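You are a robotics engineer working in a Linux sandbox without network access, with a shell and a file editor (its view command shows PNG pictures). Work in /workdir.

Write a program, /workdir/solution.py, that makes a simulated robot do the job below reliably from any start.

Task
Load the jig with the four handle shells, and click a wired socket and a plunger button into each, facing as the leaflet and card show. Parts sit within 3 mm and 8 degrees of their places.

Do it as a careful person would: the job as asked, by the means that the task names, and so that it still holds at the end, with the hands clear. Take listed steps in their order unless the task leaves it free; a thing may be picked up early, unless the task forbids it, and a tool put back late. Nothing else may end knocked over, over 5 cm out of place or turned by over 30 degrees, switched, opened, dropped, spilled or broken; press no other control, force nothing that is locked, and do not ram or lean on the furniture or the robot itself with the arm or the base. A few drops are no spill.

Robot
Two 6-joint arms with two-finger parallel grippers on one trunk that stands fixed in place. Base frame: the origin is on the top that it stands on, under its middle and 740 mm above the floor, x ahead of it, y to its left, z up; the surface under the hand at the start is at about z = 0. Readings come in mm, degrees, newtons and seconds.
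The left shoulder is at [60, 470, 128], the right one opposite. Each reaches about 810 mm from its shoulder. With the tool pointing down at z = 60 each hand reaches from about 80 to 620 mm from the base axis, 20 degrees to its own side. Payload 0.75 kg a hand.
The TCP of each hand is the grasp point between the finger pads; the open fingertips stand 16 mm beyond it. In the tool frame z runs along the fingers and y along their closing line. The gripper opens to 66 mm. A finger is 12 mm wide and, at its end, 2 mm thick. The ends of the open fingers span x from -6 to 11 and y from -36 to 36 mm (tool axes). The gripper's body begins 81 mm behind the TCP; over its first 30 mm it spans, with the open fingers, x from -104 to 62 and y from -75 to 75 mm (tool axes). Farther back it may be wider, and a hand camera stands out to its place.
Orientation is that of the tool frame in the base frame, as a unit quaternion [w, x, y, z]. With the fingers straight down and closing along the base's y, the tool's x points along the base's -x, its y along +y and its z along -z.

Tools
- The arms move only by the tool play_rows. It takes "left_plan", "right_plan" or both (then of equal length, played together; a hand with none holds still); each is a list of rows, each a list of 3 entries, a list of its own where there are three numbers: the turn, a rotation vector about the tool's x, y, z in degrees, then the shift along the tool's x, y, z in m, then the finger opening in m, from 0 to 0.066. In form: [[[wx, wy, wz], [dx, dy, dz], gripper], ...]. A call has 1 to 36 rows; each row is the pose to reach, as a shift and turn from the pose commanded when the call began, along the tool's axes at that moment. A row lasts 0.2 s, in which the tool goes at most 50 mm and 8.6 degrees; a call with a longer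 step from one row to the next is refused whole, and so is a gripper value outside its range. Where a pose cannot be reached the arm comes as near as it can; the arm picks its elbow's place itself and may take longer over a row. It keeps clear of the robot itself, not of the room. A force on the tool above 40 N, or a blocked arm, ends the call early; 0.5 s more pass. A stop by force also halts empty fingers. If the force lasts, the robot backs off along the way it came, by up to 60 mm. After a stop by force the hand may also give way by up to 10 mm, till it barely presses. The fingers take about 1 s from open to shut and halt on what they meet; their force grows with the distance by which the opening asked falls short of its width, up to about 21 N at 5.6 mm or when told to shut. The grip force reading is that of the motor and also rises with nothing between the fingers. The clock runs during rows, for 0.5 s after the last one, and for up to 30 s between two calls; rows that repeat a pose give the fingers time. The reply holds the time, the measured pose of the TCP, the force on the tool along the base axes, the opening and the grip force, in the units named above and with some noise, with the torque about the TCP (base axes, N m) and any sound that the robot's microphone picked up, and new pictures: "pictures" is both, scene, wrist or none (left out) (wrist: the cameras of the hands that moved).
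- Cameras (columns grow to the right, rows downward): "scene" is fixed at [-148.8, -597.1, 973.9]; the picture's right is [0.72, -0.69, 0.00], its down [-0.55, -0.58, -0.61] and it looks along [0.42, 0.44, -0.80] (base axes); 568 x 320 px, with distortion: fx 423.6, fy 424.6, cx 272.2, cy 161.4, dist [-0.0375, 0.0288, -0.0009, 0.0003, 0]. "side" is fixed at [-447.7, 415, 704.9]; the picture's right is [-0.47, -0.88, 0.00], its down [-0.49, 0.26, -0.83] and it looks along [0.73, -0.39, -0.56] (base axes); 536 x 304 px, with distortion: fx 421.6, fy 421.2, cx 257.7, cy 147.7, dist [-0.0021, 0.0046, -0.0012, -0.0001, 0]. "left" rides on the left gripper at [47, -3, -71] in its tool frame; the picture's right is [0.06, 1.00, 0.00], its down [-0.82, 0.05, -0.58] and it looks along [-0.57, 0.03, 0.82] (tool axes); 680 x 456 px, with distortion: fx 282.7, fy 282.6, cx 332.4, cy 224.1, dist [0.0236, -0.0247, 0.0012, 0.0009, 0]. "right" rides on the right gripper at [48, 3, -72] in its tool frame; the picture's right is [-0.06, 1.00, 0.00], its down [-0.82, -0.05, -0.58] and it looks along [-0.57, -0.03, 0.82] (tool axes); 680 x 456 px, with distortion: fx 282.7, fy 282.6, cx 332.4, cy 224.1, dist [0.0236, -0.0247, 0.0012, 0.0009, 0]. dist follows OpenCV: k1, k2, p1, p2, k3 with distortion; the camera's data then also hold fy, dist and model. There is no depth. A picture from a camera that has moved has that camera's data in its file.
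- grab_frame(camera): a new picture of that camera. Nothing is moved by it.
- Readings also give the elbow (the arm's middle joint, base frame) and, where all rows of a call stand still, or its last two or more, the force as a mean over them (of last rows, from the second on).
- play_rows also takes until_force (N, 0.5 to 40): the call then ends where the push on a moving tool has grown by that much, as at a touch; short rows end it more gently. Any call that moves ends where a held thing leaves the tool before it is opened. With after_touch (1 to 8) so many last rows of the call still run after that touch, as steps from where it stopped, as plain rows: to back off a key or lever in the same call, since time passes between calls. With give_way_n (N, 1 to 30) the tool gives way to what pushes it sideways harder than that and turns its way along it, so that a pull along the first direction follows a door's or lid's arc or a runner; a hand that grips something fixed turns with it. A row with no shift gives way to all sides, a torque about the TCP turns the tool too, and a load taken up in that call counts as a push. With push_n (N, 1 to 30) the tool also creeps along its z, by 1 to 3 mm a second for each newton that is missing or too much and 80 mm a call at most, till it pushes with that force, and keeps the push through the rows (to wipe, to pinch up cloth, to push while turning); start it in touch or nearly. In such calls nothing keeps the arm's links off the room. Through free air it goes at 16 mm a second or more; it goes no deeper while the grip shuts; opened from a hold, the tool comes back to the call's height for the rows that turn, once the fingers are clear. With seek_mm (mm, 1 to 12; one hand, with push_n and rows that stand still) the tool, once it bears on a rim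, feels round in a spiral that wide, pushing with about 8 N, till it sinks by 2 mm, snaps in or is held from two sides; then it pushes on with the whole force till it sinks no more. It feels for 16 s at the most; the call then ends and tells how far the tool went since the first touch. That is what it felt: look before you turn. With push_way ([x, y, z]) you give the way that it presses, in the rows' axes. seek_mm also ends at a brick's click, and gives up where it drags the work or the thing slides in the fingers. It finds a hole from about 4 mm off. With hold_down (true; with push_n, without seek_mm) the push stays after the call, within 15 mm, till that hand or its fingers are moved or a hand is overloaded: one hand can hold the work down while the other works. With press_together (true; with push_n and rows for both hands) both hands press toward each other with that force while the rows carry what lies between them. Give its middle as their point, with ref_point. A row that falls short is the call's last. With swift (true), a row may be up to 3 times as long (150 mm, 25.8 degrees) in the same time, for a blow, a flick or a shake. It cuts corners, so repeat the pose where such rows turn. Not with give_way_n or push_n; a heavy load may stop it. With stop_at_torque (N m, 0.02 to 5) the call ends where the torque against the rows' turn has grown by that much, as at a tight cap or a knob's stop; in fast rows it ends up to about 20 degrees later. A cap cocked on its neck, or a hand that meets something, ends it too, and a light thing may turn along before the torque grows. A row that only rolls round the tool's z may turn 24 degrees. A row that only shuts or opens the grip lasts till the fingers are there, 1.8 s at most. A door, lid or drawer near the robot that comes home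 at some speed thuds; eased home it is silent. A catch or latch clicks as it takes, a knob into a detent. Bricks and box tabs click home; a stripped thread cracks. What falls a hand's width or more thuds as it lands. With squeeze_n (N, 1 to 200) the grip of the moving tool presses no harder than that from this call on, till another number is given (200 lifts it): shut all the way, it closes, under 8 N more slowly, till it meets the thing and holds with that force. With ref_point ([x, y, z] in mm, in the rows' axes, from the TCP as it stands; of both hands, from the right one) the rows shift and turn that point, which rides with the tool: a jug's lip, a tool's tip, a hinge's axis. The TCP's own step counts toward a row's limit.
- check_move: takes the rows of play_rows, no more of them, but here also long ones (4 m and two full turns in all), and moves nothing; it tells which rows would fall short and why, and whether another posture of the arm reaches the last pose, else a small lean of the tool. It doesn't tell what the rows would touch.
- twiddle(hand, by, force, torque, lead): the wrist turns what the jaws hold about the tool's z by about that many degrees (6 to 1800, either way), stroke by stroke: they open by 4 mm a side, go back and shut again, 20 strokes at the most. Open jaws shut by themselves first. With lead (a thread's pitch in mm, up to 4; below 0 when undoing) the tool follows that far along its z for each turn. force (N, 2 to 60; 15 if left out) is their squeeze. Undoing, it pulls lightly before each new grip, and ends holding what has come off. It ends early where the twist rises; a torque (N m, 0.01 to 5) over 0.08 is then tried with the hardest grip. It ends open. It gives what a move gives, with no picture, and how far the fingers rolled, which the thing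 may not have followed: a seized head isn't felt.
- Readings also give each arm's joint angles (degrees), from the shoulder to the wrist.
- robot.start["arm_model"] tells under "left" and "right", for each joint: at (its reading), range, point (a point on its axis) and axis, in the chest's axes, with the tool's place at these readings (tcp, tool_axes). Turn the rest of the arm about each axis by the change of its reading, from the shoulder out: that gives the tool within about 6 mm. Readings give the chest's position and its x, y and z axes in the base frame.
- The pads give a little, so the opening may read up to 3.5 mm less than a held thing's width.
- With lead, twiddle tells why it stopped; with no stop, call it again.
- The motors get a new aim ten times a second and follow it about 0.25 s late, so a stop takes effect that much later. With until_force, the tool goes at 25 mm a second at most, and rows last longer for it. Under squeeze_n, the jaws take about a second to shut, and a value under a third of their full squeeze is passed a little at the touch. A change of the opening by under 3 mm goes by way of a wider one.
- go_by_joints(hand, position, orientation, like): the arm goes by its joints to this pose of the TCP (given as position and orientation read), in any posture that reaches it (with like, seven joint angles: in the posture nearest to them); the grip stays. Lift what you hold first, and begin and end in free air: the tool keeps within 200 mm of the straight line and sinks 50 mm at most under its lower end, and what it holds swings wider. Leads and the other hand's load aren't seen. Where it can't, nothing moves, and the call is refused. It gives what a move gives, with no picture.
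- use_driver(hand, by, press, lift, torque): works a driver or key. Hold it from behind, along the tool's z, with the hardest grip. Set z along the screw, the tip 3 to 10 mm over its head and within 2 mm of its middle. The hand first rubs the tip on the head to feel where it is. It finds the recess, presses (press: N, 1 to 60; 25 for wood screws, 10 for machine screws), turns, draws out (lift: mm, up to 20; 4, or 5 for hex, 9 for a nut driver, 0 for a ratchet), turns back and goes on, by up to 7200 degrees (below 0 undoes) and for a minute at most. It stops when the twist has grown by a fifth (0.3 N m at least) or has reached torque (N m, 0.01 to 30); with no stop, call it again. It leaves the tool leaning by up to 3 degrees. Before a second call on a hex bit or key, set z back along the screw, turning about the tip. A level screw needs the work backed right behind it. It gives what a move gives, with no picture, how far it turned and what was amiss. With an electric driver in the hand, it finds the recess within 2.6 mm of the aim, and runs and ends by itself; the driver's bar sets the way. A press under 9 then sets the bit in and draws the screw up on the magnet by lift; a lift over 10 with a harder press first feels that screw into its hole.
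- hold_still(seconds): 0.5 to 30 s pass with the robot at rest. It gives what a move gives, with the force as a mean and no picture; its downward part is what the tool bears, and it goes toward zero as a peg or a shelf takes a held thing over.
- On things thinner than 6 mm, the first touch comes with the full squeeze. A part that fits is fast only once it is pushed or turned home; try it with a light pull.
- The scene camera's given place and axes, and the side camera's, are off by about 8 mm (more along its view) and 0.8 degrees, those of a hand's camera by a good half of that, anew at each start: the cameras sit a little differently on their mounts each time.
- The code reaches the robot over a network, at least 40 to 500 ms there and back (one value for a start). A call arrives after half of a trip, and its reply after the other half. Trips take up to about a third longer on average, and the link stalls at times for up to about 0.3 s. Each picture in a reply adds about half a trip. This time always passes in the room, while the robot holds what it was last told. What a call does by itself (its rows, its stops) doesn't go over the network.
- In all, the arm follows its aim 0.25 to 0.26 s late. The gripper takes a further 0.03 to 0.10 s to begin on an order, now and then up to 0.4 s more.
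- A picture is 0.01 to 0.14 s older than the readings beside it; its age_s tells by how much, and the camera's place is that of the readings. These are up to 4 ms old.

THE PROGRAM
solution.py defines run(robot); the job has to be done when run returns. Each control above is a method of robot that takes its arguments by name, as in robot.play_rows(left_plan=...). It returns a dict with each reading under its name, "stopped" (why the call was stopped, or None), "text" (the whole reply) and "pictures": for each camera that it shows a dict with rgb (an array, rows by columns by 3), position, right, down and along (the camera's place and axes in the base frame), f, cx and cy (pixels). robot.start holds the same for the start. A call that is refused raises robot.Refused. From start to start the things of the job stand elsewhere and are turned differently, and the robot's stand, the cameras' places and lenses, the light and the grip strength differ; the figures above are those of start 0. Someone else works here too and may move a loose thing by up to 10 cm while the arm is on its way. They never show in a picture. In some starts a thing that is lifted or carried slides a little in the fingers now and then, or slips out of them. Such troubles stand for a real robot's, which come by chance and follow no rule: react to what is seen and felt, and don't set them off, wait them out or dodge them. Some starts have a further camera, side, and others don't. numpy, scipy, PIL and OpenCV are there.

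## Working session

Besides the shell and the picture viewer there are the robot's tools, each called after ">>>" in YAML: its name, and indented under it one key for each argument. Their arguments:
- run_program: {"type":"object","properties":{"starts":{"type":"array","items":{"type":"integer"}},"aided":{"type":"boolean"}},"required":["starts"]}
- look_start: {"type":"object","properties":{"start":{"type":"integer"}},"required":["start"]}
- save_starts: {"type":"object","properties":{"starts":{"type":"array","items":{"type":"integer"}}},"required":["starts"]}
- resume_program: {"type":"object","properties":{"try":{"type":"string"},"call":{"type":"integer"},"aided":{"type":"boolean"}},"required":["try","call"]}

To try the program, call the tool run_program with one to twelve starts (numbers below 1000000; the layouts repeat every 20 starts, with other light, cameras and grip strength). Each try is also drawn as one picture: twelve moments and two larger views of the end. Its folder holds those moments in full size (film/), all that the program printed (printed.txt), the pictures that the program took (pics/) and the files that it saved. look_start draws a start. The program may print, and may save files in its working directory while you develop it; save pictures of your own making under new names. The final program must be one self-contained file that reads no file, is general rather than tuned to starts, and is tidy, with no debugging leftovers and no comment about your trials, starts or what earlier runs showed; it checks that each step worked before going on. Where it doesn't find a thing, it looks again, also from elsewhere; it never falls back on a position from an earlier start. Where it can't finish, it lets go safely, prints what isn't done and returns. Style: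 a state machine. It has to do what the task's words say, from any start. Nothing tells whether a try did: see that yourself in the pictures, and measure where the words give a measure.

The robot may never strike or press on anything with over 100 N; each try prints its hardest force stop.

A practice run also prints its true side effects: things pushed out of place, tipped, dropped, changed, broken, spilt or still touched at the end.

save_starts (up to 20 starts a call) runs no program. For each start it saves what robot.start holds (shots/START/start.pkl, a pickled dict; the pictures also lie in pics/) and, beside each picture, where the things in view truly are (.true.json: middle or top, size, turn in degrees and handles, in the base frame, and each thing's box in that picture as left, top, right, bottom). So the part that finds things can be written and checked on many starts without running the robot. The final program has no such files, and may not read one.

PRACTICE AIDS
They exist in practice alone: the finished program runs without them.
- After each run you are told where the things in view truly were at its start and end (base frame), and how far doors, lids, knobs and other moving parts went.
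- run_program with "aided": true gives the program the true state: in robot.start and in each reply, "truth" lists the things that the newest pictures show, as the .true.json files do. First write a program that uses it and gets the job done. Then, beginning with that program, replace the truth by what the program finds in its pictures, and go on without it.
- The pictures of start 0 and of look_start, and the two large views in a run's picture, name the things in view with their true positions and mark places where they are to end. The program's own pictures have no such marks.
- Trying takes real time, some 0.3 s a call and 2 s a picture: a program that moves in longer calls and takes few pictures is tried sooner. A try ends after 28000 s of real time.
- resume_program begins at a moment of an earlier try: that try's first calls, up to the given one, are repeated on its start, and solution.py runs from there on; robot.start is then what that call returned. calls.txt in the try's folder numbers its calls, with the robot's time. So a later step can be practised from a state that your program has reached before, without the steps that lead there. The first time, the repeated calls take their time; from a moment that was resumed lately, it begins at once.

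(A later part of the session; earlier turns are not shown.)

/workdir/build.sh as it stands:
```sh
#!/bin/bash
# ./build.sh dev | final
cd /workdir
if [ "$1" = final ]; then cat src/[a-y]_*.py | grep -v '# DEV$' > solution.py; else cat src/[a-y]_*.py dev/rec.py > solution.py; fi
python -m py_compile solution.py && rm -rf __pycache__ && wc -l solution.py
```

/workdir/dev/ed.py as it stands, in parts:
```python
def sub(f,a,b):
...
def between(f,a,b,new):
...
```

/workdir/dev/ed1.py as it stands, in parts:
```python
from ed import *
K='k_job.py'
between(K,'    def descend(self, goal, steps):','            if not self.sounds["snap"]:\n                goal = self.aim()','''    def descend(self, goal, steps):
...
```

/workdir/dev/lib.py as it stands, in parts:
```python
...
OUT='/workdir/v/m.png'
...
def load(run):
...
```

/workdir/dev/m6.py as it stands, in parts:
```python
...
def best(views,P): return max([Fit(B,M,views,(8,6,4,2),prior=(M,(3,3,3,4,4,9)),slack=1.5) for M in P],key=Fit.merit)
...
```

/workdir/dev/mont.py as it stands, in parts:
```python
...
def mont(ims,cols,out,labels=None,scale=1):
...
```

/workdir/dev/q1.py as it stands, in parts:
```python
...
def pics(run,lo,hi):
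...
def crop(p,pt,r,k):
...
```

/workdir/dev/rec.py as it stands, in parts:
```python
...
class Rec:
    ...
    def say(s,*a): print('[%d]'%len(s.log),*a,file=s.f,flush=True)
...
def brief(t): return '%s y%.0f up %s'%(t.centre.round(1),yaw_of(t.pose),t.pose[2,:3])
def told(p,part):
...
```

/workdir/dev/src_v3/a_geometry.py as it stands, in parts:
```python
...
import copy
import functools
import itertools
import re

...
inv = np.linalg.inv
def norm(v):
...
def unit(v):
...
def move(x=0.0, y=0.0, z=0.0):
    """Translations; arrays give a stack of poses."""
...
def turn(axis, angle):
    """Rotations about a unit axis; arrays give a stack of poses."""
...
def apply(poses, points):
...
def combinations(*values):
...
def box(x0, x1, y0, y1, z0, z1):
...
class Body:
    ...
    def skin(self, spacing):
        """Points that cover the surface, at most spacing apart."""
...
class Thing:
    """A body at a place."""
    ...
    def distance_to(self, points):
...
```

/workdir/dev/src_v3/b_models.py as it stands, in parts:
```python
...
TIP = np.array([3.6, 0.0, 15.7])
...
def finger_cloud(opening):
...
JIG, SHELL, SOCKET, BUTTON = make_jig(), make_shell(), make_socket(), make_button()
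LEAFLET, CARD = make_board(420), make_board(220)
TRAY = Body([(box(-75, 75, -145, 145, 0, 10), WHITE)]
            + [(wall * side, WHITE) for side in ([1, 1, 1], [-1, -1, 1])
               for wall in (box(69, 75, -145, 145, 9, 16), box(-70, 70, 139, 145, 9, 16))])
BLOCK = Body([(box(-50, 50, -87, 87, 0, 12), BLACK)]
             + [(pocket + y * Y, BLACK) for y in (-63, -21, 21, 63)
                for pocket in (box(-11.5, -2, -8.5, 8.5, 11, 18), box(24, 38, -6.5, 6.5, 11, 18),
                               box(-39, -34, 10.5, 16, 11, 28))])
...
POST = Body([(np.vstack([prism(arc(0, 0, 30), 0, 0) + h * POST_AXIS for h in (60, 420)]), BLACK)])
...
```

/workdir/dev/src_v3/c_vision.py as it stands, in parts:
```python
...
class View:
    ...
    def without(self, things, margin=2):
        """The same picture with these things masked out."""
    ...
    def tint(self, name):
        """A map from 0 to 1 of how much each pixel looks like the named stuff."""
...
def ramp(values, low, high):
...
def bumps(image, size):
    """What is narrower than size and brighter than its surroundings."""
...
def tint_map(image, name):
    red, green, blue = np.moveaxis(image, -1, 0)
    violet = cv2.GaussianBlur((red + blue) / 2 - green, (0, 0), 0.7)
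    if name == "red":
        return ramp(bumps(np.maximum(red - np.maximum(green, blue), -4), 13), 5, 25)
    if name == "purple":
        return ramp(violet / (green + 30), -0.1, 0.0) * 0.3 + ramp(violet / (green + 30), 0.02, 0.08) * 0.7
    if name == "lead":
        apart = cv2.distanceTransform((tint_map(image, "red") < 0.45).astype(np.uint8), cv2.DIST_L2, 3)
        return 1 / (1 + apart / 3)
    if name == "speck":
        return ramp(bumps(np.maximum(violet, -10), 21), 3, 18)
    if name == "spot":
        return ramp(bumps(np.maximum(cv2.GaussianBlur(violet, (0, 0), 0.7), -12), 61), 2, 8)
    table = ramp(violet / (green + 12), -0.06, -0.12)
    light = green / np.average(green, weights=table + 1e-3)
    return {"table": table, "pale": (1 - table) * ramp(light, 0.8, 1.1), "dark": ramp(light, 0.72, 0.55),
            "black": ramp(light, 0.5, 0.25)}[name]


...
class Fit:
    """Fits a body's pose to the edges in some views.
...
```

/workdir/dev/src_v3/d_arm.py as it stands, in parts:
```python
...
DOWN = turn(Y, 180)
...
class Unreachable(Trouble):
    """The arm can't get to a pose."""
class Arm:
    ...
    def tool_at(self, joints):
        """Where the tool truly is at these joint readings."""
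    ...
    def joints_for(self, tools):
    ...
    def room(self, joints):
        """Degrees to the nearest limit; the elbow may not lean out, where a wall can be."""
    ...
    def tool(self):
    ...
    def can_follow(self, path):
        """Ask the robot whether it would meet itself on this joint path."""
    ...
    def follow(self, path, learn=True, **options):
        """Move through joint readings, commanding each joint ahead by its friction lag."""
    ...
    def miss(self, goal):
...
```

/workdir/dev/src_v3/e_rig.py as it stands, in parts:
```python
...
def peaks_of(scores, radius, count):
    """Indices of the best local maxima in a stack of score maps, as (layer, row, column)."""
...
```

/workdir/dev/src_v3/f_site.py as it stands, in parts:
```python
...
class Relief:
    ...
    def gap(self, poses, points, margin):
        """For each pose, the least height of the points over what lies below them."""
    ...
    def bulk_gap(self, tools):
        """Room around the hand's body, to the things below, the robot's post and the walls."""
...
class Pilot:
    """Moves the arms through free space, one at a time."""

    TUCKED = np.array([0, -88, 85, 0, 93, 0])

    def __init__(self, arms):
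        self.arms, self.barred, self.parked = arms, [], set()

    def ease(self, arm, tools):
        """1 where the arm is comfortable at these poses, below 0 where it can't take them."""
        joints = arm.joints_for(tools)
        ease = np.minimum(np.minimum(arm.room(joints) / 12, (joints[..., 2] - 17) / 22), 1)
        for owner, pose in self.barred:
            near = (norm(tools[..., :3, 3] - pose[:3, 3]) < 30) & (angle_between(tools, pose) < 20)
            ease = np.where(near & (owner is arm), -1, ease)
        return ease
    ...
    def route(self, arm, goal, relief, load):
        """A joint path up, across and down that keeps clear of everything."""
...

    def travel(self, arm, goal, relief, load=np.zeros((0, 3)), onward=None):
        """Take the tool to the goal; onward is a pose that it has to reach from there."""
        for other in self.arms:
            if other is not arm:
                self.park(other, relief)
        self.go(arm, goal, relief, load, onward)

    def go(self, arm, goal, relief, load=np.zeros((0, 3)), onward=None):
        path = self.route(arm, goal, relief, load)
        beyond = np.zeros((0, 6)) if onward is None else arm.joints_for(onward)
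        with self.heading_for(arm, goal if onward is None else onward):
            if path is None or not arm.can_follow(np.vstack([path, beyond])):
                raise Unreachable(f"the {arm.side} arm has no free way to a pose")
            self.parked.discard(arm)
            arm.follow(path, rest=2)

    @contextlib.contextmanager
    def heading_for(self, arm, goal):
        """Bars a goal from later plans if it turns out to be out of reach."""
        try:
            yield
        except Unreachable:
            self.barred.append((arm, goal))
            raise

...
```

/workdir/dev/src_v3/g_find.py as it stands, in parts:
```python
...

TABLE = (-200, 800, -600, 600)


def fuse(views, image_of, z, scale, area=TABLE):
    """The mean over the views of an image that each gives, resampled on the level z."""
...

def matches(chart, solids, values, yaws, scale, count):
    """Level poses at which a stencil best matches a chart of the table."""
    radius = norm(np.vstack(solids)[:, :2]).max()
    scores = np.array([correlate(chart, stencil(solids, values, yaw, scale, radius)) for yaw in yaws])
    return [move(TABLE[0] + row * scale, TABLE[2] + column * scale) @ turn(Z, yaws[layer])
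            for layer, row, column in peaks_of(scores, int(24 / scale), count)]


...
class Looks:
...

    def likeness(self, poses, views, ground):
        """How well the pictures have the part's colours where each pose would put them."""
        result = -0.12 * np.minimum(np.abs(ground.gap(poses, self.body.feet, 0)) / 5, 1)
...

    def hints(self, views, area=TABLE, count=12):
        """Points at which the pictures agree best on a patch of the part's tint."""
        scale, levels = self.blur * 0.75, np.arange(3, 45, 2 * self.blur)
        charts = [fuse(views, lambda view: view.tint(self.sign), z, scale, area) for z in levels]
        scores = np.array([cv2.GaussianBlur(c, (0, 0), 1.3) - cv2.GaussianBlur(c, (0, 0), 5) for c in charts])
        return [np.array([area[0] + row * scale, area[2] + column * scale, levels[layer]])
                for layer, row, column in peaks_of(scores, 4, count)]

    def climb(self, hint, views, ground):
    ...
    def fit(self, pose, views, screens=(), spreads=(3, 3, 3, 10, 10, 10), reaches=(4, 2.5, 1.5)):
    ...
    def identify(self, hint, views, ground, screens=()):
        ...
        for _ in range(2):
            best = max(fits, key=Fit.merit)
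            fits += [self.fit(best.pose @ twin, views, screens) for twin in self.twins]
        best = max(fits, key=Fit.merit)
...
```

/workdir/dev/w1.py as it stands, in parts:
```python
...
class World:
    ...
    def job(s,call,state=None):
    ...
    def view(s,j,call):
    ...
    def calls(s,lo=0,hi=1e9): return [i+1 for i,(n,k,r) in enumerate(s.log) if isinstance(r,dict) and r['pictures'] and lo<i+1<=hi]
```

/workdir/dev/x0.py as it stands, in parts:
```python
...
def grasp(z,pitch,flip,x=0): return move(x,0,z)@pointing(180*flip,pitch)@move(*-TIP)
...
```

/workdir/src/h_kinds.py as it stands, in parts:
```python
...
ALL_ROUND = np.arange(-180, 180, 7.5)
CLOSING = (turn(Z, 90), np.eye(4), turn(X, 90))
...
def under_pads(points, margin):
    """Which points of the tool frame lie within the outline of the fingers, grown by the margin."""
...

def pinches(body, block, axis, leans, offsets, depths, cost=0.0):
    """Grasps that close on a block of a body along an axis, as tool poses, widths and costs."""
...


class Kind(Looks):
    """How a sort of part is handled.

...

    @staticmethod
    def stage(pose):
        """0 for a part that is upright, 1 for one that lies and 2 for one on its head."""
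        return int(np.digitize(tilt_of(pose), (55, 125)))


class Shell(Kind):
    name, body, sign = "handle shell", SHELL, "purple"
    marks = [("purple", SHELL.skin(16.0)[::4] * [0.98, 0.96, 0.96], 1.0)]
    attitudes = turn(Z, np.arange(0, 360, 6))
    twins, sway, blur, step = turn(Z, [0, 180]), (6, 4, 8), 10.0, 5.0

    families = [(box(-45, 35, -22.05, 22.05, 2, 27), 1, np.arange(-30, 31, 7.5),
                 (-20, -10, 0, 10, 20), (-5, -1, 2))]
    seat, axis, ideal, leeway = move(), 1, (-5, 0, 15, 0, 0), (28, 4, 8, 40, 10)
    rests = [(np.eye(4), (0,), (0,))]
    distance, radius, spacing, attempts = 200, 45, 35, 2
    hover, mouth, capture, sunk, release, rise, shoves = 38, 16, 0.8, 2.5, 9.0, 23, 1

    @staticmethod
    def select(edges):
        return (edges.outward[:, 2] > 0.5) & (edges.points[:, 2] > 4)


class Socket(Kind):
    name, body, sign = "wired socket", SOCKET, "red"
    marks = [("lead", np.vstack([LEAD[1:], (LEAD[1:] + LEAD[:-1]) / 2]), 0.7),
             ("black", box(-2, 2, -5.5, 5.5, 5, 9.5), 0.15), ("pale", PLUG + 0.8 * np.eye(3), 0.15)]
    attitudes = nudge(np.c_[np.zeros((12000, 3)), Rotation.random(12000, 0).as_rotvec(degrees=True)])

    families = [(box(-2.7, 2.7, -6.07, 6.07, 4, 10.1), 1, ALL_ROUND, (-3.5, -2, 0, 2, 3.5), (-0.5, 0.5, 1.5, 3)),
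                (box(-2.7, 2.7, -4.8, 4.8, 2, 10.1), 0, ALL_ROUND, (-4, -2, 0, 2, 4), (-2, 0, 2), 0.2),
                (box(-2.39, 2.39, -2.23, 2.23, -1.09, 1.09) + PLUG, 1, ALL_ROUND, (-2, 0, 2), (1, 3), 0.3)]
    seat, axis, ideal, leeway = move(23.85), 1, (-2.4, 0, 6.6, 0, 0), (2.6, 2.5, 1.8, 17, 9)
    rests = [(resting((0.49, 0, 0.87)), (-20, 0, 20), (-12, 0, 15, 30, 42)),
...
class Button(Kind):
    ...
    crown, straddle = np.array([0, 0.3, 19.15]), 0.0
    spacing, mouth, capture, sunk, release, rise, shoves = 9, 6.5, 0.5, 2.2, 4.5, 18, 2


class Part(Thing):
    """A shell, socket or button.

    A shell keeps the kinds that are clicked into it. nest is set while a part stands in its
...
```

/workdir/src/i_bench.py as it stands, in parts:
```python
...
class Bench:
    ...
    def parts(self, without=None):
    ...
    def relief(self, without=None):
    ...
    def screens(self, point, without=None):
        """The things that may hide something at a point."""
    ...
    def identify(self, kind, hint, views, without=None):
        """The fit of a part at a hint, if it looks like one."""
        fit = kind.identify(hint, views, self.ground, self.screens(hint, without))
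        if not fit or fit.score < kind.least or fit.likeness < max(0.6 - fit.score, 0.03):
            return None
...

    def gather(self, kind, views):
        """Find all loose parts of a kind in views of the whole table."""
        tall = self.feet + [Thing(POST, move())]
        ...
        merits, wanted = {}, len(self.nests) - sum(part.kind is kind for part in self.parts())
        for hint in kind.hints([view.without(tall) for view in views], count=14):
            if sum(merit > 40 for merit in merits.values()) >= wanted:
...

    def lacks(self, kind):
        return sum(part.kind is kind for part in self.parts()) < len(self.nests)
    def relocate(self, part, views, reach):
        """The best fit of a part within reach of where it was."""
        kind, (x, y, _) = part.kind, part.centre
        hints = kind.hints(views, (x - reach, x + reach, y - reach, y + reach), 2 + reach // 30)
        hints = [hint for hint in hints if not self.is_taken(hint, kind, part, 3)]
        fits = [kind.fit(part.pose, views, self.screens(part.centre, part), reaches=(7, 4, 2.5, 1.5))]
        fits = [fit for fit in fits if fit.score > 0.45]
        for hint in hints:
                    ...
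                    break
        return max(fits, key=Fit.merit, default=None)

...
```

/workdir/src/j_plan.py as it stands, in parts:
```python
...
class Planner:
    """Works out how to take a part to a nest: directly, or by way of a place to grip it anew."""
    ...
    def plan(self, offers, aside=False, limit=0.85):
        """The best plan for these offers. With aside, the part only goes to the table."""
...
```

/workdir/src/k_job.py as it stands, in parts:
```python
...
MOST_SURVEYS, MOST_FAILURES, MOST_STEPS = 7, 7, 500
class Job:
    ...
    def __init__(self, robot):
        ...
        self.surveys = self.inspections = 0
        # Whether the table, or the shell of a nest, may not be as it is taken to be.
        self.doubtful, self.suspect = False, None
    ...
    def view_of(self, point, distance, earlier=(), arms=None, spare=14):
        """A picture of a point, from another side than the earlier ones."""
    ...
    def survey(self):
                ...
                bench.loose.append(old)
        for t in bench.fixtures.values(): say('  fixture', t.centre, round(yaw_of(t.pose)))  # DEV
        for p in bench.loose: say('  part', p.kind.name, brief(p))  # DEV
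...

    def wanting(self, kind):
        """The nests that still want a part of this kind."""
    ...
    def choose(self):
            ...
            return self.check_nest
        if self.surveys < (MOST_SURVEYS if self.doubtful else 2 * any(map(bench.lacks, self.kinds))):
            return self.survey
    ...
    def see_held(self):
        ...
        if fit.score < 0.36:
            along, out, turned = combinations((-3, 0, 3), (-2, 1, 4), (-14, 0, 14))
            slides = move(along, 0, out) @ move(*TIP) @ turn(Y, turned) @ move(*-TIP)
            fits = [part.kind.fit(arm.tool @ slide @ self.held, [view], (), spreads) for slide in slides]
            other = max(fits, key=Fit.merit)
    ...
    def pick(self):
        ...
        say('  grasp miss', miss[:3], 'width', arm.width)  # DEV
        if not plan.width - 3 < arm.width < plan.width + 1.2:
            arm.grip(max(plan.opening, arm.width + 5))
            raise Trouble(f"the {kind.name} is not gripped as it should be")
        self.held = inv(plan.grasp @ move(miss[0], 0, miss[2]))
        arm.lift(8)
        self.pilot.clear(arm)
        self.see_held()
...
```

```bash
cd /workdir/dev; cat > r2.py <<'E'
from q1 import *
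run=sys.argv[1];pt=eval(sys.argv[2]);lo,hi=int(sys.argv[3]),int(sys.argv[4])
P=pics(run,lo,hi);out=[]
for i,c,p,r in P:
    d=np.array([p['right'],p['down'],p['along']])@(np.array(pt)-p['position']);u,v=p['cx']+p['f']*d[0]/d[2],p['cy']+p['f']*d[1]/d[2]
    if d[2]>0 and 10<u<670 and 10<v<446: out.append((np.linalg.norm(d),i,crop(p,pt,45,3)))
out.sort(key=lambda x:x[0]);out=out[:10];print([(o[1],round(o[0])) for o in out]);mont([o[2] for o in out],5,sys.argv[5] if len(sys.argv)>5 else OUT)
E
python r2.py 032_start98 "(227,-161,6)" 0 145 /workdir/v/a.png; python r2.py 032_start84 "(412,-260,17)" 0 145 /workdir/v/b.png; python -c "
import cv2,numpy as np
cv2.imwrite('/workdir/v/m.png',np.vstack([cv2.imread('/workdir/v/%s.png'%k) for k in 'ab']))"
```

```text
[(71, 205), (140, 264), (78, 283), (85, 335), (51, 353), (56, 357), (48, 358), (129, 360), (134, 373), (106, 381)]
[(143, 332), (78, 334), (48, 335), (45, 344), (122, 346), (37, 347), (39, 347), (134, 379), (125, 390), (56, 392)]
```

View /workdir/v/m.png

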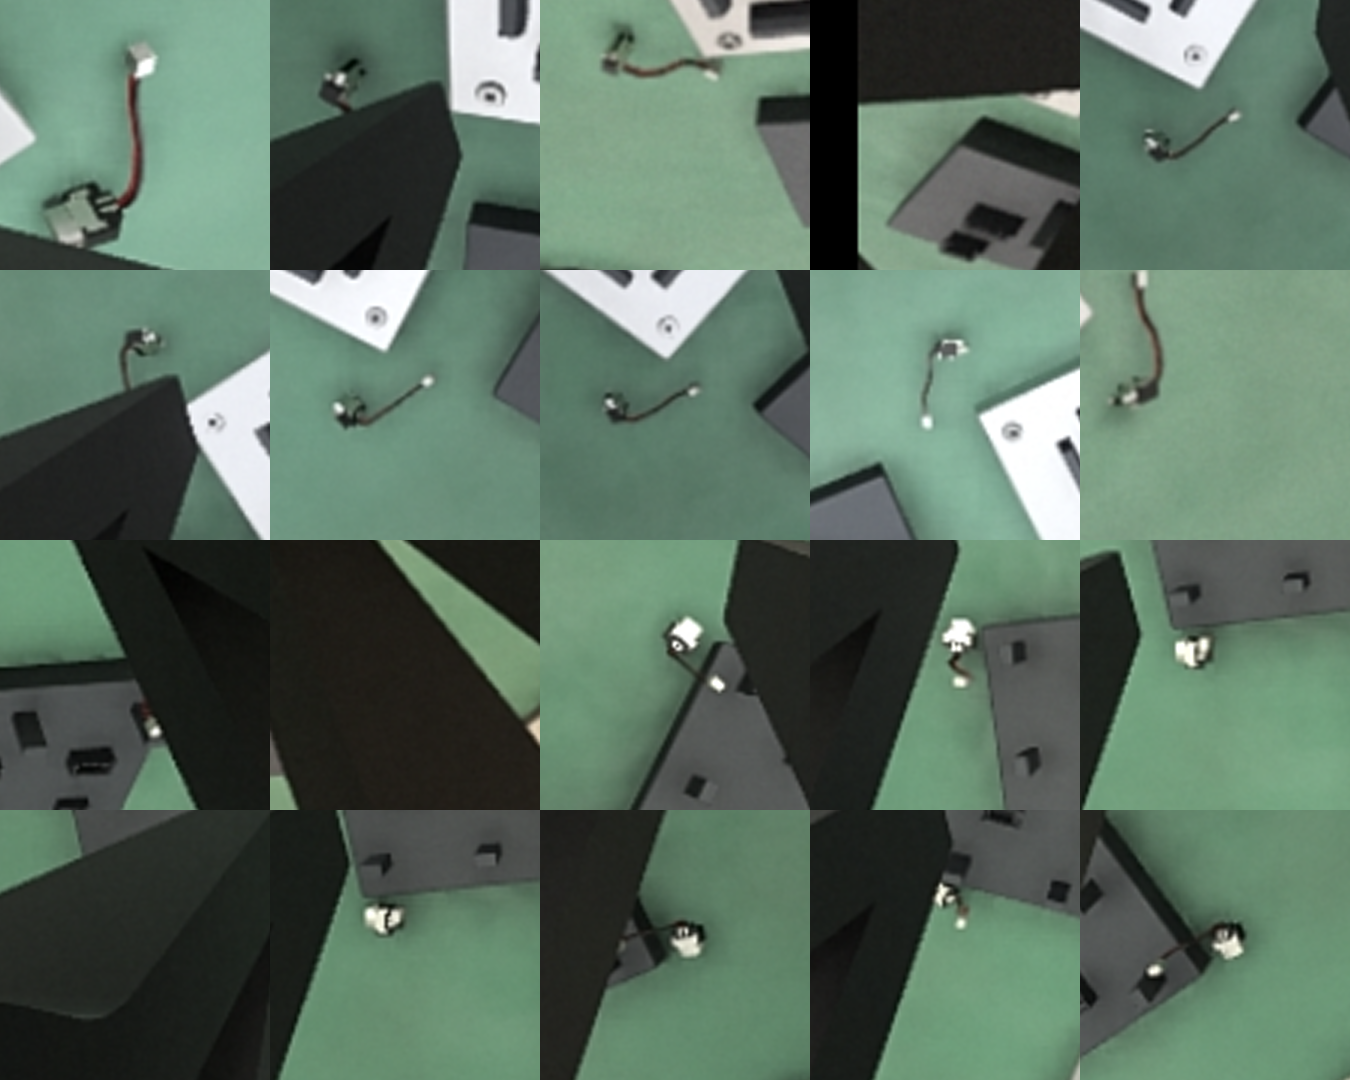

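```bash
cd /workdir/dev; cat > r3.py <<'E'
from w1 import *
for run,pt,call in (('032_start98',(227,-161,6),85),('032_start84',(412,-260,17),90)):
    w=World(run);call=[s['call'] for s in w.snaps][0];j=w.job(call);b=j.bench;views=[w.view(j,c) for c in w.calls(0,call)];k=j.kinds[1]
    tall=b.feet+[Thing(POST,move())]+[t for body,t in b.fixtures.items() if body in (LEAFLET,CARD)]
    H=k.hints([v.without(tall) for v in views],count=14)
    print(run,call,len(views),[(i,h.round()) for i,h in enumerate(H) if norm(h-pt)<45])
    for h in [h for h in H if norm(h-pt)<45]+[np.array(pt,float)+[15,5,0]]:
        f=k.identify(h,views,b.ground,b.screens(h));print(h,lib.brief(Thing(SOCKET,f.pose)),f.score,f.count,f.likeness)
E
python r3.py; grep -h -A12 'def peaks_of' ../src/*.py; grep -h -A14 'def top_view' ../src/*.py; python - <<'E'
import json,glob
for s in (18,4):
    for t in json.load(open(glob.glob(f'/workdir/shots/{s}/pics/*scene*.true.json')[0]))['things']:
        if 'socket' in t['name']: print(s,t['centre'],t['yaw'],t['tilt'])
E
```

```text
032_start98 85 24 []
[ 242. -156.    6.] [ 248.  -143.9   17.8] y108 up [ 0.71 -0.68  0.19] 0.1321014440860741 272.07506719572064 -0.08967220588353447
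032_start84 85 24 []
[ 427. -255.   17.] [ 411.6 -259.     7.1] y-60 up [-0.29  0.04  0.95] 0.26015510561493294 221.2703905471498 -0.20728442643222444
def peaks_of(scores, radius, count):
    """Indices of the best local maxima in a stack of score maps, as (layer, row, column)."""
    best = scores.max(0)
    rows, columns = np.nonzero((best == ndimage.maximum_filter(best, 2 * radius + 1)) & (best > 0))
    order = np.argsort(-best[rows, columns])[:count]
    return [(scores[:, r, c].argmax(), r, c) for r, c in zip(rows[order], columns[order])]


class Rig:
    """Works out the joints' reading errors, the cameras' mounts and the jig's pose."""

    # For each arm: six joints, the camera's shift and turn, and the shift of the arm's base.
    SPREADS = np.array([0.5, 0.2, 0.2, 3, 3, 3, 5, 5, 5, 0.6, 0.6, 0.6, 3, 3, 0.5])
def top_view(view, image, z, area, scale):
    """An image resampled on the level z; rows run along x and columns along y."""
    xs, ys = np.meshgrid(np.arange(*area[:2], 4 * scale) + 1.5 * scale,
                         np.arange(*area[2:], 4 * scale) + 1.5 * scale, indexing="ij")
    pixels = view.pixels(np.stack([xs, ys, np.full(xs.shape, z)], -1)).astype(np.float32)
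    pixels = cv2.resize(pixels, None, fx=4, fy=4)
    return sample(image, pixels), view.shows(pixels)


def stencil(solids, values, yaw, scale, radius):
    """Solids drawn from above with the given values, to be matched against a top view."""
    half = int(radius / scale)
    image = np.zeros((2 * half + 1, 2 * half + 1), np.float32)
    for corners, value in zip(solids, values):
        flat = apply(turn(Z, yaw), corners)[:, 1::-1] / scale + half
18 [227.0, -161.0, 6.0] 159.0 90
18 [455.0, 23.0, 2.0] -177.0 29
18 [294.0, 43.0, 12.0] 111.0 29
4 [412.0, -260.0, 17.0] 50.0 90
4 [125.0, -35.0, 2.0] 27.0 29
4 [168.0, -268.0, 2.0] -70.0 29
4 [329.0, -138.0, 20.0] 169.0 11
```

```bash
cd /workdir/dev; cp -r ../src src_v4; cat ed.py; cat > e1.py <<'E'
from ed import *
sub('c_vision.py','''    if name == "speck":''','''    if name == "odd":
        return ramp(np.abs(image - cv2.medianBlur(image.astype(np.uint8), 25)).max(-1), 20, 70)
    if name == "speck":''')
sub('g_find.py','''    def hints(self, views, area=TABLE, count=12):
        """Points at which the pictures agree best on a patch of the part's tint."""
        scale, levels = self.blur * 0.75, np.arange(3, 45, 2 * self.blur)
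        charts = [fuse(views, lambda view: view.tint(self.sign), z, scale, area) for z in levels]
        scores = np.array([cv2.GaussianBlur(c, (0, 0), 1.3) - cv2.GaussianBlur(c, (0, 0), 5) for c in charts])
        return [np.array([area[0] + row * scale, area[2] + column * scale, levels[layer]])
                for layer, row, column in peaks_of(scores, 4, count)]
''','''    def hints(self, views, area=TABLE, count=12):
        return patches(views, self.sign, self.blur, area, count)
''')
sub('g_find.py','''def matches(chart''','''def patches(views, tint, size, area=TABLE, count=12):
    """Points at which the pictures agree best on a patch of a tint."""
    scale, levels = size * 0.75, np.arange(3, 45, 2 * size)
    charts = [fuse(views, lambda view: view.tint(tint), z, scale, area) for z in levels]
    scores = np.array([cv2.GaussianBlur(c, (0, 0), 1.3) - cv2.GaussianBlur(c, (0, 0), 5) for c in charts])
    return [np.array([area[0] + row * scale, area[2] + column * scale, levels[layer]])
            for layer, row, column in peaks_of(scores, 4, count)]


def matches(chart''')
E
python e1.py; cd ..; ./build.sh dev; cd dev; cat > r4.py <<'E'
from w1 import *
import time
for run in sys.argv[1:]:
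    w=World(run);call=[s['call'] for s in w.snaps][0];j=w.job(call);b=j.bench;views=[w.view(j,c) for c in w.calls(0,call)];k=j.kinds[1]
    T=[np.array(t['centre']) for t in json.load(open(glob.glob(f'/workdir/shots/{int(run[9:])%20}/pics/*scene*.true.json')[0]))['things'] if 'socket' in t['name'] or 'button' in t['name']]
    t0=time.time();tall=b.feet+[Thing(POST,move()),b.jig]+[t for body,t in b.fixtures.items() if body in (LEAFLET,CARD)]+[p for p in b.parts() if p.body is SHELL]
    H=patches([v.without(tall,4) for v in views],'odd',4,count=20)
    known=lambda h:min(p.distance_to(h) for p in b.parts())
    print(run,round(time.time()-t0,1),' '.join(('K' if known(h)<8 else 'T' if min(norm(h[:2]-t[:2]) for t in T)<25 else str(h.round().astype(int))) for h in H))
E
python r4.py 032_start{98,84,82,86,87,93,97,99}
```

```text
def sub(f,a,b):
    f='/workdir/src/'+f;s=open(f).read();assert s.count(a)==1,(f,a,s.count(a));open(f,'w').write(s.replace(a,b))
def between(f,a,b,new):
    f='/workdir/src/'+f;s=open(f).read();i=s.index(a);j=s.index(b,i+1);open(f,'w').write(s[:i]+new+s[j:])
2391 solution.pyTraceback (most recent call last):
  File "/workdir/dev/r4.py", line 5, in <module>
    T=[np.array(t['centre']) for t in json.load(open(glob.glob(f'/workdir/shots/{int(run[9:])%20}/pics/*scene*.true.json')[0]))['things'] if 'socket' in t['name'] or 'button' in t['name']]
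                                      ^^^^
NameError: name 'json' is not defined. Did you forget to import 'json'?
```

```bash
cd /workdir/dev; sed -i 's/^import time/import time,json,glob/' r4.py; python r4.py 032_start{98,84,82,86,87,93,97,99}
```

```text
032_start98 1.1 K K K [211 348  11] K K [490 213  11] [ 262 -249   11] [ 391 -258   11] [ 349 -255   11] [ 682 -600   19] [ 307 -252   11] [ 619 -564   43] [493 351  11] T [ 640 -576   35] [ 409 -213    3] [ 247 -207    3] [211 213  11] [-116  417    3]
032_start84 1.0 K T [ 82 186  11] K [358 165  11] [181 318  11] K [ 91 324  11] [ 253 -282    3] [370 300  11] [-200  573   43] [ 448 -600   43] [ 415 -600   43] [271 312  19] [ 358 -321   11] [ 286 -291   19] [259 171  11] [ 412 -285   19] [ 316 -321   11] [319 309  11]
032_start82 1.0 K K K [436 282  11] [436 417  11] K K K [379 420  19] [ 259 -198   11] K [ 361 -159    3] [ 217 -195   11] [316 420   3] K [-191 -600   19] [ 232 -165   19] [ 202 -153    3] [ 301 -201   11] [ 343 -201   11]
032_start86 1.0 K [397 303  11] K [127 156  19] [403 171  11] K K K K K [118 297  11] [349 306  11] [-200  558   27] K [370 306  11] [142 117  35] [-176  537   43] [ 256 -156   43] [ 226 -153   43] [403 261  11]
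032_start87 1.0 K K [ 73 306  11] [ 88 165  19] [361 183  11] K K [355 321  11] K [286 321  11] K [307 321  11] [ 256 -306   11] [ 364 -267    3] [ 298 -306   11] [ 214 -303   11] [ 199 -258    3] [ 343 -312   11] [ 385 -558   27] [ 211 -558   27]
032_start93 1.0 K K [121 204  19] K K K K [115 342  19] K [394 354  11] [-200 -306   35] [397 216  11] K [ 205 -114   35] [ 163 -183    3] [202 -96  43] [241 351  11] [232 -99  43] [ 175 -228   11] [202 240  27]
032_start97 1.0 K [439 273  11] K K K T [163 231  11] [142 366  11] [ 253 -153    3] [ 637 -519   43] [283 -45  43] [ 655 -531   35] [ 718 -561   11] [ 271 -198   11] [ 355 -204   11] [ 745 -573    3] [ 643 -561   11] [ 418 -159    3] [ 217 -585   43] [313 156  43]
032_start99 1.0 K K [355 171  11] [ 79 159  11] K K [ 526 -600   43] [349 309  11] K [-200  270   43] [-152  507   43] K [-200 -537    3] [ 70 297  11] [241 306  11] [-200  558   11] [-173  543   35] [ 112 -252    3] [ 322 -600   43] [ 346 -600   43]
```

```bash
cd /workdir/dev; cat > e1.py <<'E'
from ed import *
sub('c_vision.py','''    if name == "odd":
        return ramp(np.abs(image - cv2.medianBlur(image.astype(np.uint8), 25)).max(-1), 20, 70)
''','')
sub('c_vision.py','''    return {"table": table, "pale": (1 - table) * ramp(light, 0.8, 1.1), "dark": ramp(light, 0.72, 0.55),
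            "black": ramp(light, 0.5, 0.25)}[name]''','''    return {"table": table, "pale": (1 - table) * ramp(light, 0.8, 1.1), "dark": ramp(light, 0.72, 0.55),
            "black": ramp(light, 0.5, 0.25), "stray": bumps(np.maximum(1 - table, ramp(light, 0.6, 0.3)), 31),
            "glint": ramp(bumps(light, 15), 0.25, 0.7), "blot": ramp(bumps(-light, 21), 0.4, 0.9)}[name]''')
E
python e1.py; cd ..; ./build.sh dev; cd dev; cat > r4.py <<'E'
from w1 import *
import time,json,glob
for run in sys.argv[1:]:
    w=World(run);call=[s['call'] for s in w.snaps][0];j=w.job(call);b=j.bench;views=[w.view(j,c) for c in w.calls(0,call)];k=j.kinds[1]
    T=[np.array(t['centre']) for t in json.load(open(glob.glob(f'/workdir/shots/{int(run[9:])%20}/pics/*scene*.true.json')[0]))['things'] if 'socket' in t['name'] or 'button' in t['name']]
    known=lambda h:min(p.distance_to(h) for p in b.parts())
    tell=lambda H:' '.join(('K' if known(h)<8 else 'T' if min(norm(h[:2]-t[:2]) for t in T)<25 else str(h.round().astype(int))) for h in H)
    tall=b.feet+[Thing(POST,move()),b.jig]+[t for body,t in b.fixtures.items()]+[p for p in b.parts() if p.body is SHELL]
    print(run,tell(patches([v.without(tall,3) for v in views],'stray',3,(-120,600,-480,480),count=13)))
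    for body,tint in ((BLOCK,'glint'),(TRAY,'blot')):
        f=b.fixtures[body];x,y,_=f.centre
        H=patches([v.without([t for t in tall if t is not f],3) for v in views],tint,3,(x-170,x+170,y-100,y+100),count=13)
        print('    ',tint,tell([h for h in H if f.distance_to(h*[1,1,0]+5*Z)<5][:4]))
E
python r4.py 032_start{98,84,82,86,87,93,97,99}
```

```text
2390 solution.py
032_start98 K K K K K K K T K T [-32 386  39] [247 161   3] [ -62 -336   15]
     glint [ 269 -205   15] [ 263 -302   15]
     blot [331 360  15] [372 358   3] [388 358   3] [424 358   3]
032_start84 T K K K [348 267  39] [319 283  33] K K [319 267  39] [319 298  27] [164 429   3] [ 200 -203    9] [ 164 -430    9]
     glint T [ 421 -319   15] [ 286 -278   15]
     blot [338 193  27] [305 168  27] [185 324   3]
032_start82 K K K K K K K K K [ 269 -246   39] K K [ 267 -221   33]
     glint [ 232 -151   15]
     blot K [370 271   3] [222 275   3] [235 275   3]
032_start86 K K K K K K K K K [ 231 -304   33] [ 229 -286   39] [ 157 -203    9] [152 110  15]
     glint [ 170 -352   15]
     blot [211 309  15] [389 313   3] [279 309   3] K
032_start87 K K K K K K [ 197 -208    9] [330 107   3] K K [103 366   9] T K
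     glint 
     blot [259 323   3] [362 179   3] [342 328   3] [223 321   3]
032_start93 K K K K K K K K [301 316  39] [238 319  39] K [238 341  33] K
     glint 
     blot [220 203  33] [204 322  21]
032_start97 [121 202   9] K [ 89 206  15] T K [ -8 377  39] K [132 249   3] K K [ 164 -430    9] [ 409 -226   27] [380 213   9]
     glint [ 420 -165   21] [ 278 -152   15] [ 420 -183   15]
     blot K [317 405  15] [317 380  33] K
032_start99 K K K K K K K [226 -57  39] [ 110 -201    9] K [ 164 -334   27] [ 170 -480    9] K
     glint [ 162 -350   15]
     blot [108 307  15] [363 219  15] [122 280  39] [365 167  15]
```

```bash
cd /workdir/dev; cat > e1.py <<'E'
from ed import *
# routes
between('f_site.py','    @staticmethod\n    def rise','    def travel','''    @staticmethod
    def rise(arm, tool, height, pull=0.0):
        """Joints on the way up until the fingertips are at the height, drawn in where needed."""
        lift = max(height - apply(tool, TIP)[2], 0)
        inward = unit((arm.shoulder - tool[:3, 3]) * [1, 1, 0])
        shares = np.linspace(0, 1, int(lift / 20) + 2)[:, None]
        paths = [arm.joints_for(move(*(shares * lift * Z + shares ** 2 * (pull + more) * inward).T) @ tool)
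                 for more in (0, 15, -15, 40, -40, 80, -80, 130)]
        return max(paths, key=lambda path: min(arm.room(path[1:]).min(), 3))

    def routes(self, arm, goal, relief, load):
        """Joint paths up, across and down: those with room to spare, then those with a little less."""
        cloud = np.vstack([finger_cloud(round(max(arm.width, arm.opening)))[::3], load])
        least = relief.bulk_gap(np.array([arm.tool, goal])).min() - 3
        tightest, narrow = min(arm.room(arm.joints), 0) - 2, []
        for height, drawn_in, pull in self.DETOURS:
            up, down = self.rise(arm, arm.tool, height, pull), self.rise(arm, goal, height, pull)[::-1]
            ends = np.array([up[-1], down[0]])
            tucked = ends + drawn_in * (self.TUCKED - ends) * [0, 1, 1, 1, 1, 0]
            knots = [ends[0], *tucked, ends[1]]
            across = np.vstack([np.linspace(a, b, int(np.abs(b - a).max() / 2) + 2)
                                for a, b in zip(knots, knots[1:])])
            spare = min(relief.gap(arm.tool_at(across), cloud, 14).min() - 14,
                        relief.bulk_gap(arm.tool_at(across)).min() - min(12, least),
                        relief.bulk_gap(arm.tool_at(np.vstack([up, down]))).min() - min(0, least),
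                        3 * (arm.room(np.vstack([up, across, down])).min() - tightest))
            path = np.vstack([up[1:], tucked, down])
            if spare > 0:
                yield path
            elif spare > -7:
                narrow.append((-spare, len(narrow), path))
        yield from (path for *_, path in sorted(narrow))

''')
sub('f_site.py','''    TUCKED = np.array([0, -88, 85, 0, 93, 0])
''','''    TUCKED = np.array([0, -88, 85, 0, 93, 0])
    # The height of a route, how far the arm tucks in, and how far the hand is drawn in as it rises.
    DETOURS = ((70, 0, 0), (100, 0, 0), (150, 0, 0), (220, 0, 0), (150, 0.5, 0), (150, 1, 0),
               (150, 1, 50), (300, 1, 0), (250, 1, 110))
''')
between('f_site.py','        path = self.route(','    @contextlib','''        paths = itertools.islice(self.routes(arm, goal, relief, load), 3)
        beyond = np.zeros((0, 6)) if onward is None else arm.joints_for(onward)
        with self.heading_for(arm, goal if onward is None else onward):
            path = next((path for path in paths if arm.can_follow(np.vstack([path, beyond]))), None)
            if path is None:
                raise Unreachable(f"the {arm.side} arm has no free way to a pose")
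            self.parked.discard(arm)
            arm.follow(path, rest=2)

''')
sub('a_geometry.py','import functools\n','import functools\nimport itertools\n')
# plausibility
sub('g_find.py','''    def likeness(self''','''    def merit(self, fit):
        return fit.merit()

    def likeness(self''')
sub('g_find.py','''            best = max(fits, key=Fit.merit)
            fits +=''','''            best = max(fits, key=self.merit)
            fits +=''')
sub('g_find.py','''        best = max(fits, key=Fit.merit)
        best.likeness''','''        best = max(fits, key=self.merit)
        best.likeness''')
sub('h_kinds.py','''0.5, 2.2, 4.5, 18, 2
''','''0.5, 2.2, 4.5, 18, 2

    def merit(self, fit):
        """A button that lies rolls until its flat side is down or up."""
        return fit.merit() - 0.2 * fit.count * fit.pose[2, 0] ** 2
''')
sub('i_bench.py','return max(fits, key=Fit.merit, default=None)','return max(fits, key=kind.merit, default=None)')
sub('i_bench.py','fits = [fit for fit in fits if fit.score > 0.45]','fits = [fit for fit in fits if fit.score > 0.45 and fit.count > 20]')
sub('i_bench.py','if not fit or fit.score < kind.least or','if not fit or fit.score < kind.least or fit.count < 20 or')
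# strays
sub('i_bench.py','''    def gather(self, kind, views):
        """Find all loose parts of a kind in views of the whole table."""''','''    def gather(self, kind, views, area=TABLE):
        """Find the loose parts of a kind that aren't known yet."""''')
sub('i_bench.py','for view in views], count=14)','for view in views], area, 14 if area is TABLE else 4)')
sub('i_bench.py','''    def lacks(self''','''    def strays(self, views):
        """Places at which the views show some small thing that is not known, the likeliest first."""
        known = self.feet + [Thing(POST, move()), self.jig] + list(self.fixtures.values()) + self.parts()
        lists = [patches([view.without(known, 3) for view in views], "stray", 3, WITHIN_REACH, 5)]
        for body, tint in ((BLOCK, "glint"), (TRAY, "blot")):
            if body in self.fixtures:
                under = self.fixtures[body]
                shown = [view.without([thing for thing in known if thing is not under], 3) for view in views]
                places = patches(shown, tint, 3, square(under.centre, 170))
                lists.append([place for place in places if under.distance_to(place * [1, 1, 0.3]) < 5][:2])
        return [place for row in itertools.zip_longest(*lists) for place in row if place is not None]

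    def lacks(self''')
sub('i_bench.py','''        kind, (x, y, _) = part.kind, part.centre
        hints = kind.hints(views, (x - reach, x + reach, y - reach, y + reach), 2 + reach // 30)''','''        kind = part.kind
        hints = kind.hints(views, square(part.centre, reach), 2 + reach // 30)''')
sub('g_find.py','''TABLE = (-200, 800, -600, 600)
''','''TABLE, WITHIN_REACH = (-200, 800, -600, 600), (-140, 620, -500, 500)


def square(middle, reach):
    return middle[0] - reach, middle[0] + reach, middle[1] - reach, middle[1] + reach
''')
sub('k_job.py','''        for t in bench.fixtures.values(): say(''','''        self.strays = [place for place in bench.strays(views)
                       if all(norm((place - other)[:2]) > 30 for other in self.probed)]
        say('  strays', np.round(self.strays).tolist())  # DEV
        for t in bench.fixtures.values(): say(''')
sub('k_job.py','''    def wanting(self''','''    def probe(self):
        """A part is missing: look closely at something that was seen but not recognised."""
        place, views = self.strays.pop(0), []
        self.probed.append(place)
        self.part, count = None, len(self.bench.loose)
        while len(views) < 3 and len(self.bench.loose) == count:
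            views.append(self.view_of(place, 165, views, None, 25))
            for kind in self.kinds[1:] * (len(views) > 1):
                self.bench.gather(kind, views, square(place, 60))
        for p in self.bench.loose[count:]: say('  part', p.kind.name, brief(p))  # DEV
        return self.choose

    def wanting(self''')
sub('k_job.py','''        if self.surveys < (MOST_SURVEYS if''','''        if self.strays and any(map(bench.lacks, self.kinds[1:])):
            return self.probe
        if self.surveys < (MOST_SURVEYS if''')
sub('k_job.py','''        # Whether the table, or''','''        # Places of things that were seen but not recognised, and those that were looked at since.
        self.strays, self.probed = [], []
        # Whether the table, or''')
# skewed grasps
between('h_kinds.py','def pinches','class Kind','''def pinches(body, block, axis, leans, offsets, depths, cost=0.0, skews=(0,)):
    """Grasps that close on a block of a body along an axis, as tool poses, widths and costs."""
    low, high = block.min(0), block.max(0)
    lean, skew, offset, depth, flip = combinations(leans, skews, offsets, depths, (0, 180))
    poses = (move(*(low + high) / 2) @ CLOSING[axis] @ turn(Y, lean) @ DOWN @ turn(X, skew)
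             @ move(offset, 0, depth) @ turn(Z, flip) @ move(*-TIP))
    widths = np.ptp(apply(inv(poses), block)[..., 1], axis=1).round(2)
    shares = [0.5 if k == axis else np.arange(0.05, 1, 0.1) for k in range(3)]
    face = low + (high - low) * np.stack(combinations(*shares), 1)
    hold = under_pads(apply(inv(poses), face), -0.6).mean(1) * np.prod(np.delete(high - low, axis))
    rest = apply(inv(poses), body.skin(2.5 if widths[0] < 30 else 10.0))
    aside = np.abs(rest[..., 1]) - widths[:, None] / 2
    struck = under_pads(rest, 0.7) & (aside > 1) & (aside < 7 + 0.45 * (TIP[2] - rest[..., 2]))
    good = (hold > 5) & ~struck.any(1)
    return poses[good], widths[good], cost + 7 / hold[good]


def is_skew(grasp):
    """Whether the fingers close on edges of the part, so that it may turn between them."""
    return np.abs(grasp[:3, 1]).max() < 0.97


''')
sub('h_kinds.py','''(-2, 0, 2), (1, 3), 0.3)]''','''(-2, 0, 2), (1, 3), 0.3),
                (box(-2.7, 2.7, -4.8, 4.8, 2, 10.1), 0, ALL_ROUND[::2], (-2, 1), (0, 2), 5, (-30, 30)),
                (box(-2.7, 2.7, -6.07, 6.07, 4, 10.1), 1, ALL_ROUND[::2], (-2, 1), (0, 2), 5, (-30, 30))]''')
sub('k_job.py','''        if not plan.width - 3 < arm.width < plan.width + 1.2:''','''        if not plan.width - (7.5 if is_skew(plan.grasp) else 3) < arm.width < plan.width + 1.2:''')
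sub('k_job.py','''        self.held = inv(plan.grasp @ move(miss[0], 0, miss[2]))
''','''        self.held = inv(plan.grasp @ move(miss[0], 0, miss[2]))
        self.plan = plan._replace(width=min(plan.width, arm.width + 1.5))
''')
sub('k_job.py','''            along, out, turned = combinations((-3, 0, 3), (-2, 1, 4), (-14, 0, 14))
            slides = move(along, 0, out) @ move(*TIP) @ turn(Y, turned) @ move(*-TIP)
''','''            rolls = (-30, -15, 0, 15, 30) if is_skew(inv(self.held)) else 0
            along, out, turned, rolled = combinations((-3, 0, 3), (-2, 1, 4), (-14, 0, 14), rolls)
            slides = move(along, 0, out) @ move(*TIP) @ turn(Y, turned) @ turn(X, rolled) @ move(*-TIP)
''')
E
python e1.py; cd ..; ./build.sh dev; cd dev; time python p3.py 032_start86 94 829; cat > r5.py <<'E'
from w1 import *
import time
w=World('032_start86')
for c in (94,829):
    j=w.job(c,'pick');t=time.time();P=Planner(j.bench,j.pilot,j.part,j.nest);print(lib.told(P.plan(map(P.offer,j.arms),j.aside),j.part),time.time()-t,len(j.part.kind.grasps))
w=World('032_start99');j=w.job(187,'carry');arm=j.plan.arm
print([len(p) for p in j.pilot.routes(arm,move(z=38)@j.plan.place@inv(j.held),j.bench.relief(without=j.part),apply(j.held,j.part.body.feet))])
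w=World('032_start93');j=w.job(1099,'look');V=[w.view(j,c) for c in (1104,1108)];f=j.bench.relocate(j.part,V,36);print(lib.brief(Thing(BUTTON,f.pose)),f.score)
E
python r5.py
```

```text
2449 solution.py
[326.4 -92.9   2.2] y-141 up [0.59 0.68 0.45] fail 0 jig [222. -44.  10.]
  left slant 602 ease 206 bulk 53 room 21 6.2
    relay [np.float64(10.2)]
    relay []
    relay [np.float64(25.4)]
    relay []
  right slant 602 ease 554 bulk 109 room 47 5.2
    relay [np.float64(9.7)]
    relay []
    relay [np.float64(22.6)]
    relay []
[326.4 -93.2   2.2] y-142 up [0.58 0.69 0.44] fail 6 jig [222. -44.  10.]
  left slant 602 ease 228 bulk 26 room 26 6.3
    relay [np.float64(10.4)]
    relay []
    relay [np.float64(25.1)]
    relay []
  right slant 602 ease 552 bulk 72 room 72 5.2
    relay [np.float64(9.4)]
    relay []
    relay [np.float64(22.4)]
    relay []
right cost 9.7 w 10.9/20.4 tip [0.  1.4 4.6] back [0.5  0.61 0.61] camx [-0.  -0.7  0.7] slant 11/20 -> nest None [  98.2 -103.     4.9] y-155 up [0.46 0.34 0.82] ease 120.51 0.5813302993774414 3336
right cost 9.4 w 10.9/20.4 tip [0.  1.4 4.6] back [0.5  0.61 0.61] camx [-0.  -0.7  0.7] slant 12/20 -> nest None [ 344.  -105.6    4.9] y85 up [0.46 0.34 0.82] ease 80.38 0.28096747398376465 3336
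[13, 23, 27, 13]
[ 367.9 -318.2    3.2] y-0 up [ 0.04  1.   -0.04] 0.6533244024055608
real	0m2.936s
user	0m3.304s
sys	0m0.124s
```

```bash
cd /workdir; cat dev/res.sh; dev/res.sh 032_start86 94 150; for n in 178 319 346; do sed -n "$((n-5)),$((n+6))p" runs/032_start93/dev.txt | cut -c1-130; echo; done
```

```text
#!/bin/bash
# res.sh run call limit [index]
cd /workdir; ./build.sh dev; echo "RESUME=('$1',$2,${4:-0});LIMIT=$3" >> solution.py
2449 solution.py
[449]    at [-0.04  0.22  2.26] 0
[450]    at [ 0.37 -0.28  2.17] 0
[452]   held 0.44 0.44 n 220 w 10.8 [ 0.45  0.05 -0.32  0.05 -1.41 -0.19] tip [-2.18 -0.03  7.23]
[452]   jig 0.34 n 108 [-0.8  -0.22 -0.06 -0.02 -0.02 -0.04]
[452]   shell 0.09 n 209 [ 0.2   0.21  0.   -0.01  0.    0.08]
[452] TROUBLE the shell isn't seen in nest 4 
[452] == recover wired socket 3 left
[454] == carry wired socket 3 left
[454]   replan left cost 3.8 w 12.1/21.6 tip [-2.2 -0.   7.2] back [0.07 0.01 1.  ] camx [-1.  -0.   0.1] slant 3/10 -> nest None 
[456] == set_down wired socket 3 left
[457]   held 0.59 0.59 n 222 w 10.8 [-0.67  0.18  0.15 -0.68  1.68  0.62] tip [-1.72 -0.28  7.03]
[462]   down [ 1.25 -0.79 -0.87]

[713] == carry wired socket 0 right
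[716] == insert wired socket 0 right
[717]   held 0.59 0.59 n 200 w 10.8 [0.3  0.03 0.18 0.36 0.69 0.52] tip [-2.65 -0.08  6.39]
[717]   jig 0.43 n 150 [-0.3   0.29  0.08  0.02 -0.01  0.05]
[717]   shell 0.16 n 177 [-0.26  0.04 -0.01  0.   -0.    0.06]
[717] TROUBLE the shell isn't seen in nest 1 
[717] == recover wired socket 0 right
[719] == carry wired socket 0 right
[719]   replan right cost 3.9 w 12.1/21.6 tip [-2.6 -0.1  6.4] back [ 0.   -0.01  1.  ] camx [-1. -0.  0.] slant 1/14 -> nest None
[722] == set_down wired socket 0 right
[723]   held 0.67 0.67 n 200 w 10.8 [-0.64 -0.13 -0.3   0.03 -1.01 -0.18] tip [-1.89  0.04  6.72]
[728]   down [ 1.07 -0.18 -0.63]

[766]   jig 0.45 n 146 [-0.27  0.19  0.01  0.05 -0.04  0.07]
[766]   shell 0.63 n 199 [-0.26  0.74  0.02 -0.02  0.   -0.03]
[769]   held 0.51 0.51 n 197 w 10.8 [ 0.09  0.04 -0.26  0.45  0.03 -0.17] tip [-3.3  -0.01  5.46]
[769]   jig 0.33 n 100 [-0.38  0.23 -0.08  0.01 -0.02 -0.01]
[769]   shell 0.13 n 178 [ 0.01 -0.09 -0.    0.    0.   -0.05]
[769] TROUBLE the shell isn't seen in nest 1 
[769] == recover wired socket 0 right
[771] == carry wired socket 0 right
[771]   replan right cost 3.9 w 12.1/21.6 tip [-3.3 -0.   5.5] back [0.01 0.   1.  ] camx [-1. -0.  0.] slant 1/14 -> nest None [ 
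[774] == set_down wired socket 0 right
[775]   held 0.61 0.61 n 197 w 10.8 [-0.71 -0.08  0.4  -0.37  0.17  0.2 ] tip [-2.6   0.05  5.05]
[780]   down [-0.56 -0.19  0.17]
```

>>> resume_program:
  try: "032_start86"
  call: 94

```text
start 86: the program ran to its end; ended at 262 s after 58 calls; force stops 0; side effects: jig shell0 is still touched; picture: runs/033_start86/film.png
truly, at the start (base frame, mm): handle shell middle [65.0, 103.0, 14.0], turned -178.0 degrees; handle shell middle [485.0, 258.0, 14.0], turned 125.0 degrees; handle shell middle [292.0, 134.0, 19.0], turned 2.0 degrees; handle shell middle [359.0, 235.0, 24.0], turned -92.0 degrees; wired socket middle [326.0, -229.0, 2.0], turned 148.0 degrees; plunger button middle [251.0, -226.0, 10.0], turned 60.0 degrees; wired socket middle [322.0, -94.0, 3.0], turned -143.0 degrees; plunger button middle [348.0, -78.0, 10.0], turned -94.0 degrees; plunger button middle [396.0, -289.0, 10.0], turned -102.0 degrees; wired socket middle [364.0, -193.0, 2.0], turned -27.0 degrees; plunger button middle [239.0, -400.0, 10.0], turned -40.0 degrees; leaflet middle [511.0, -45.0, 133.0], turned -90.0 degrees; narrow foam tray middle [257.0, 230.0, 8.0], turned -88.0 degrees; long parts block middle [232.0, -304.0, 14.0], turned -93.0 degrees; detail card middle [559.0, -418.0, 133.0], turned -89.0 degrees
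truly, at the end (base frame, mm): handle shell middle [214.0, -155.0, 56.0], turned 0.0 degrees; handle shell middle [485.0, 258.0, 14.0], turned 125.0 degrees; handle shell middle [292.0, 134.0, 19.0], turned 2.0 degrees; handle shell middle [359.0, 235.0, 24.0], turned -92.0 degrees; wired socket middle [326.0, -229.0, 2.0], turned 148.0 degrees; plunger button middle [251.0, -226.0, 10.0], turned 60.0 degrees; wired socket middle [96.0, -104.0, 2.0], turned -149.0 degrees; plunger button middle [348.0, -78.0, 10.0], turned -94.0 degrees; plunger button middle [396.0, -289.0, 10.0], turned -102.0 degrees; wired socket middle [364.0, -193.0, 2.0], turned -27.0 degrees; plunger button middle [239.0, -400.0, 10.0], turned -40.0 degrees; long parts block middle [232.0, -304.0, 14.0], turned -93.0 degrees; leaflet middle [511.0, -45.0, 133.0], turned -90.0 degrees; narrow foam tray middle [257.0, 230.0, 8.0], turned -88.0 degrees; detail card middle [559.0, -418.0, 133.0], turned -89.0 degrees
```

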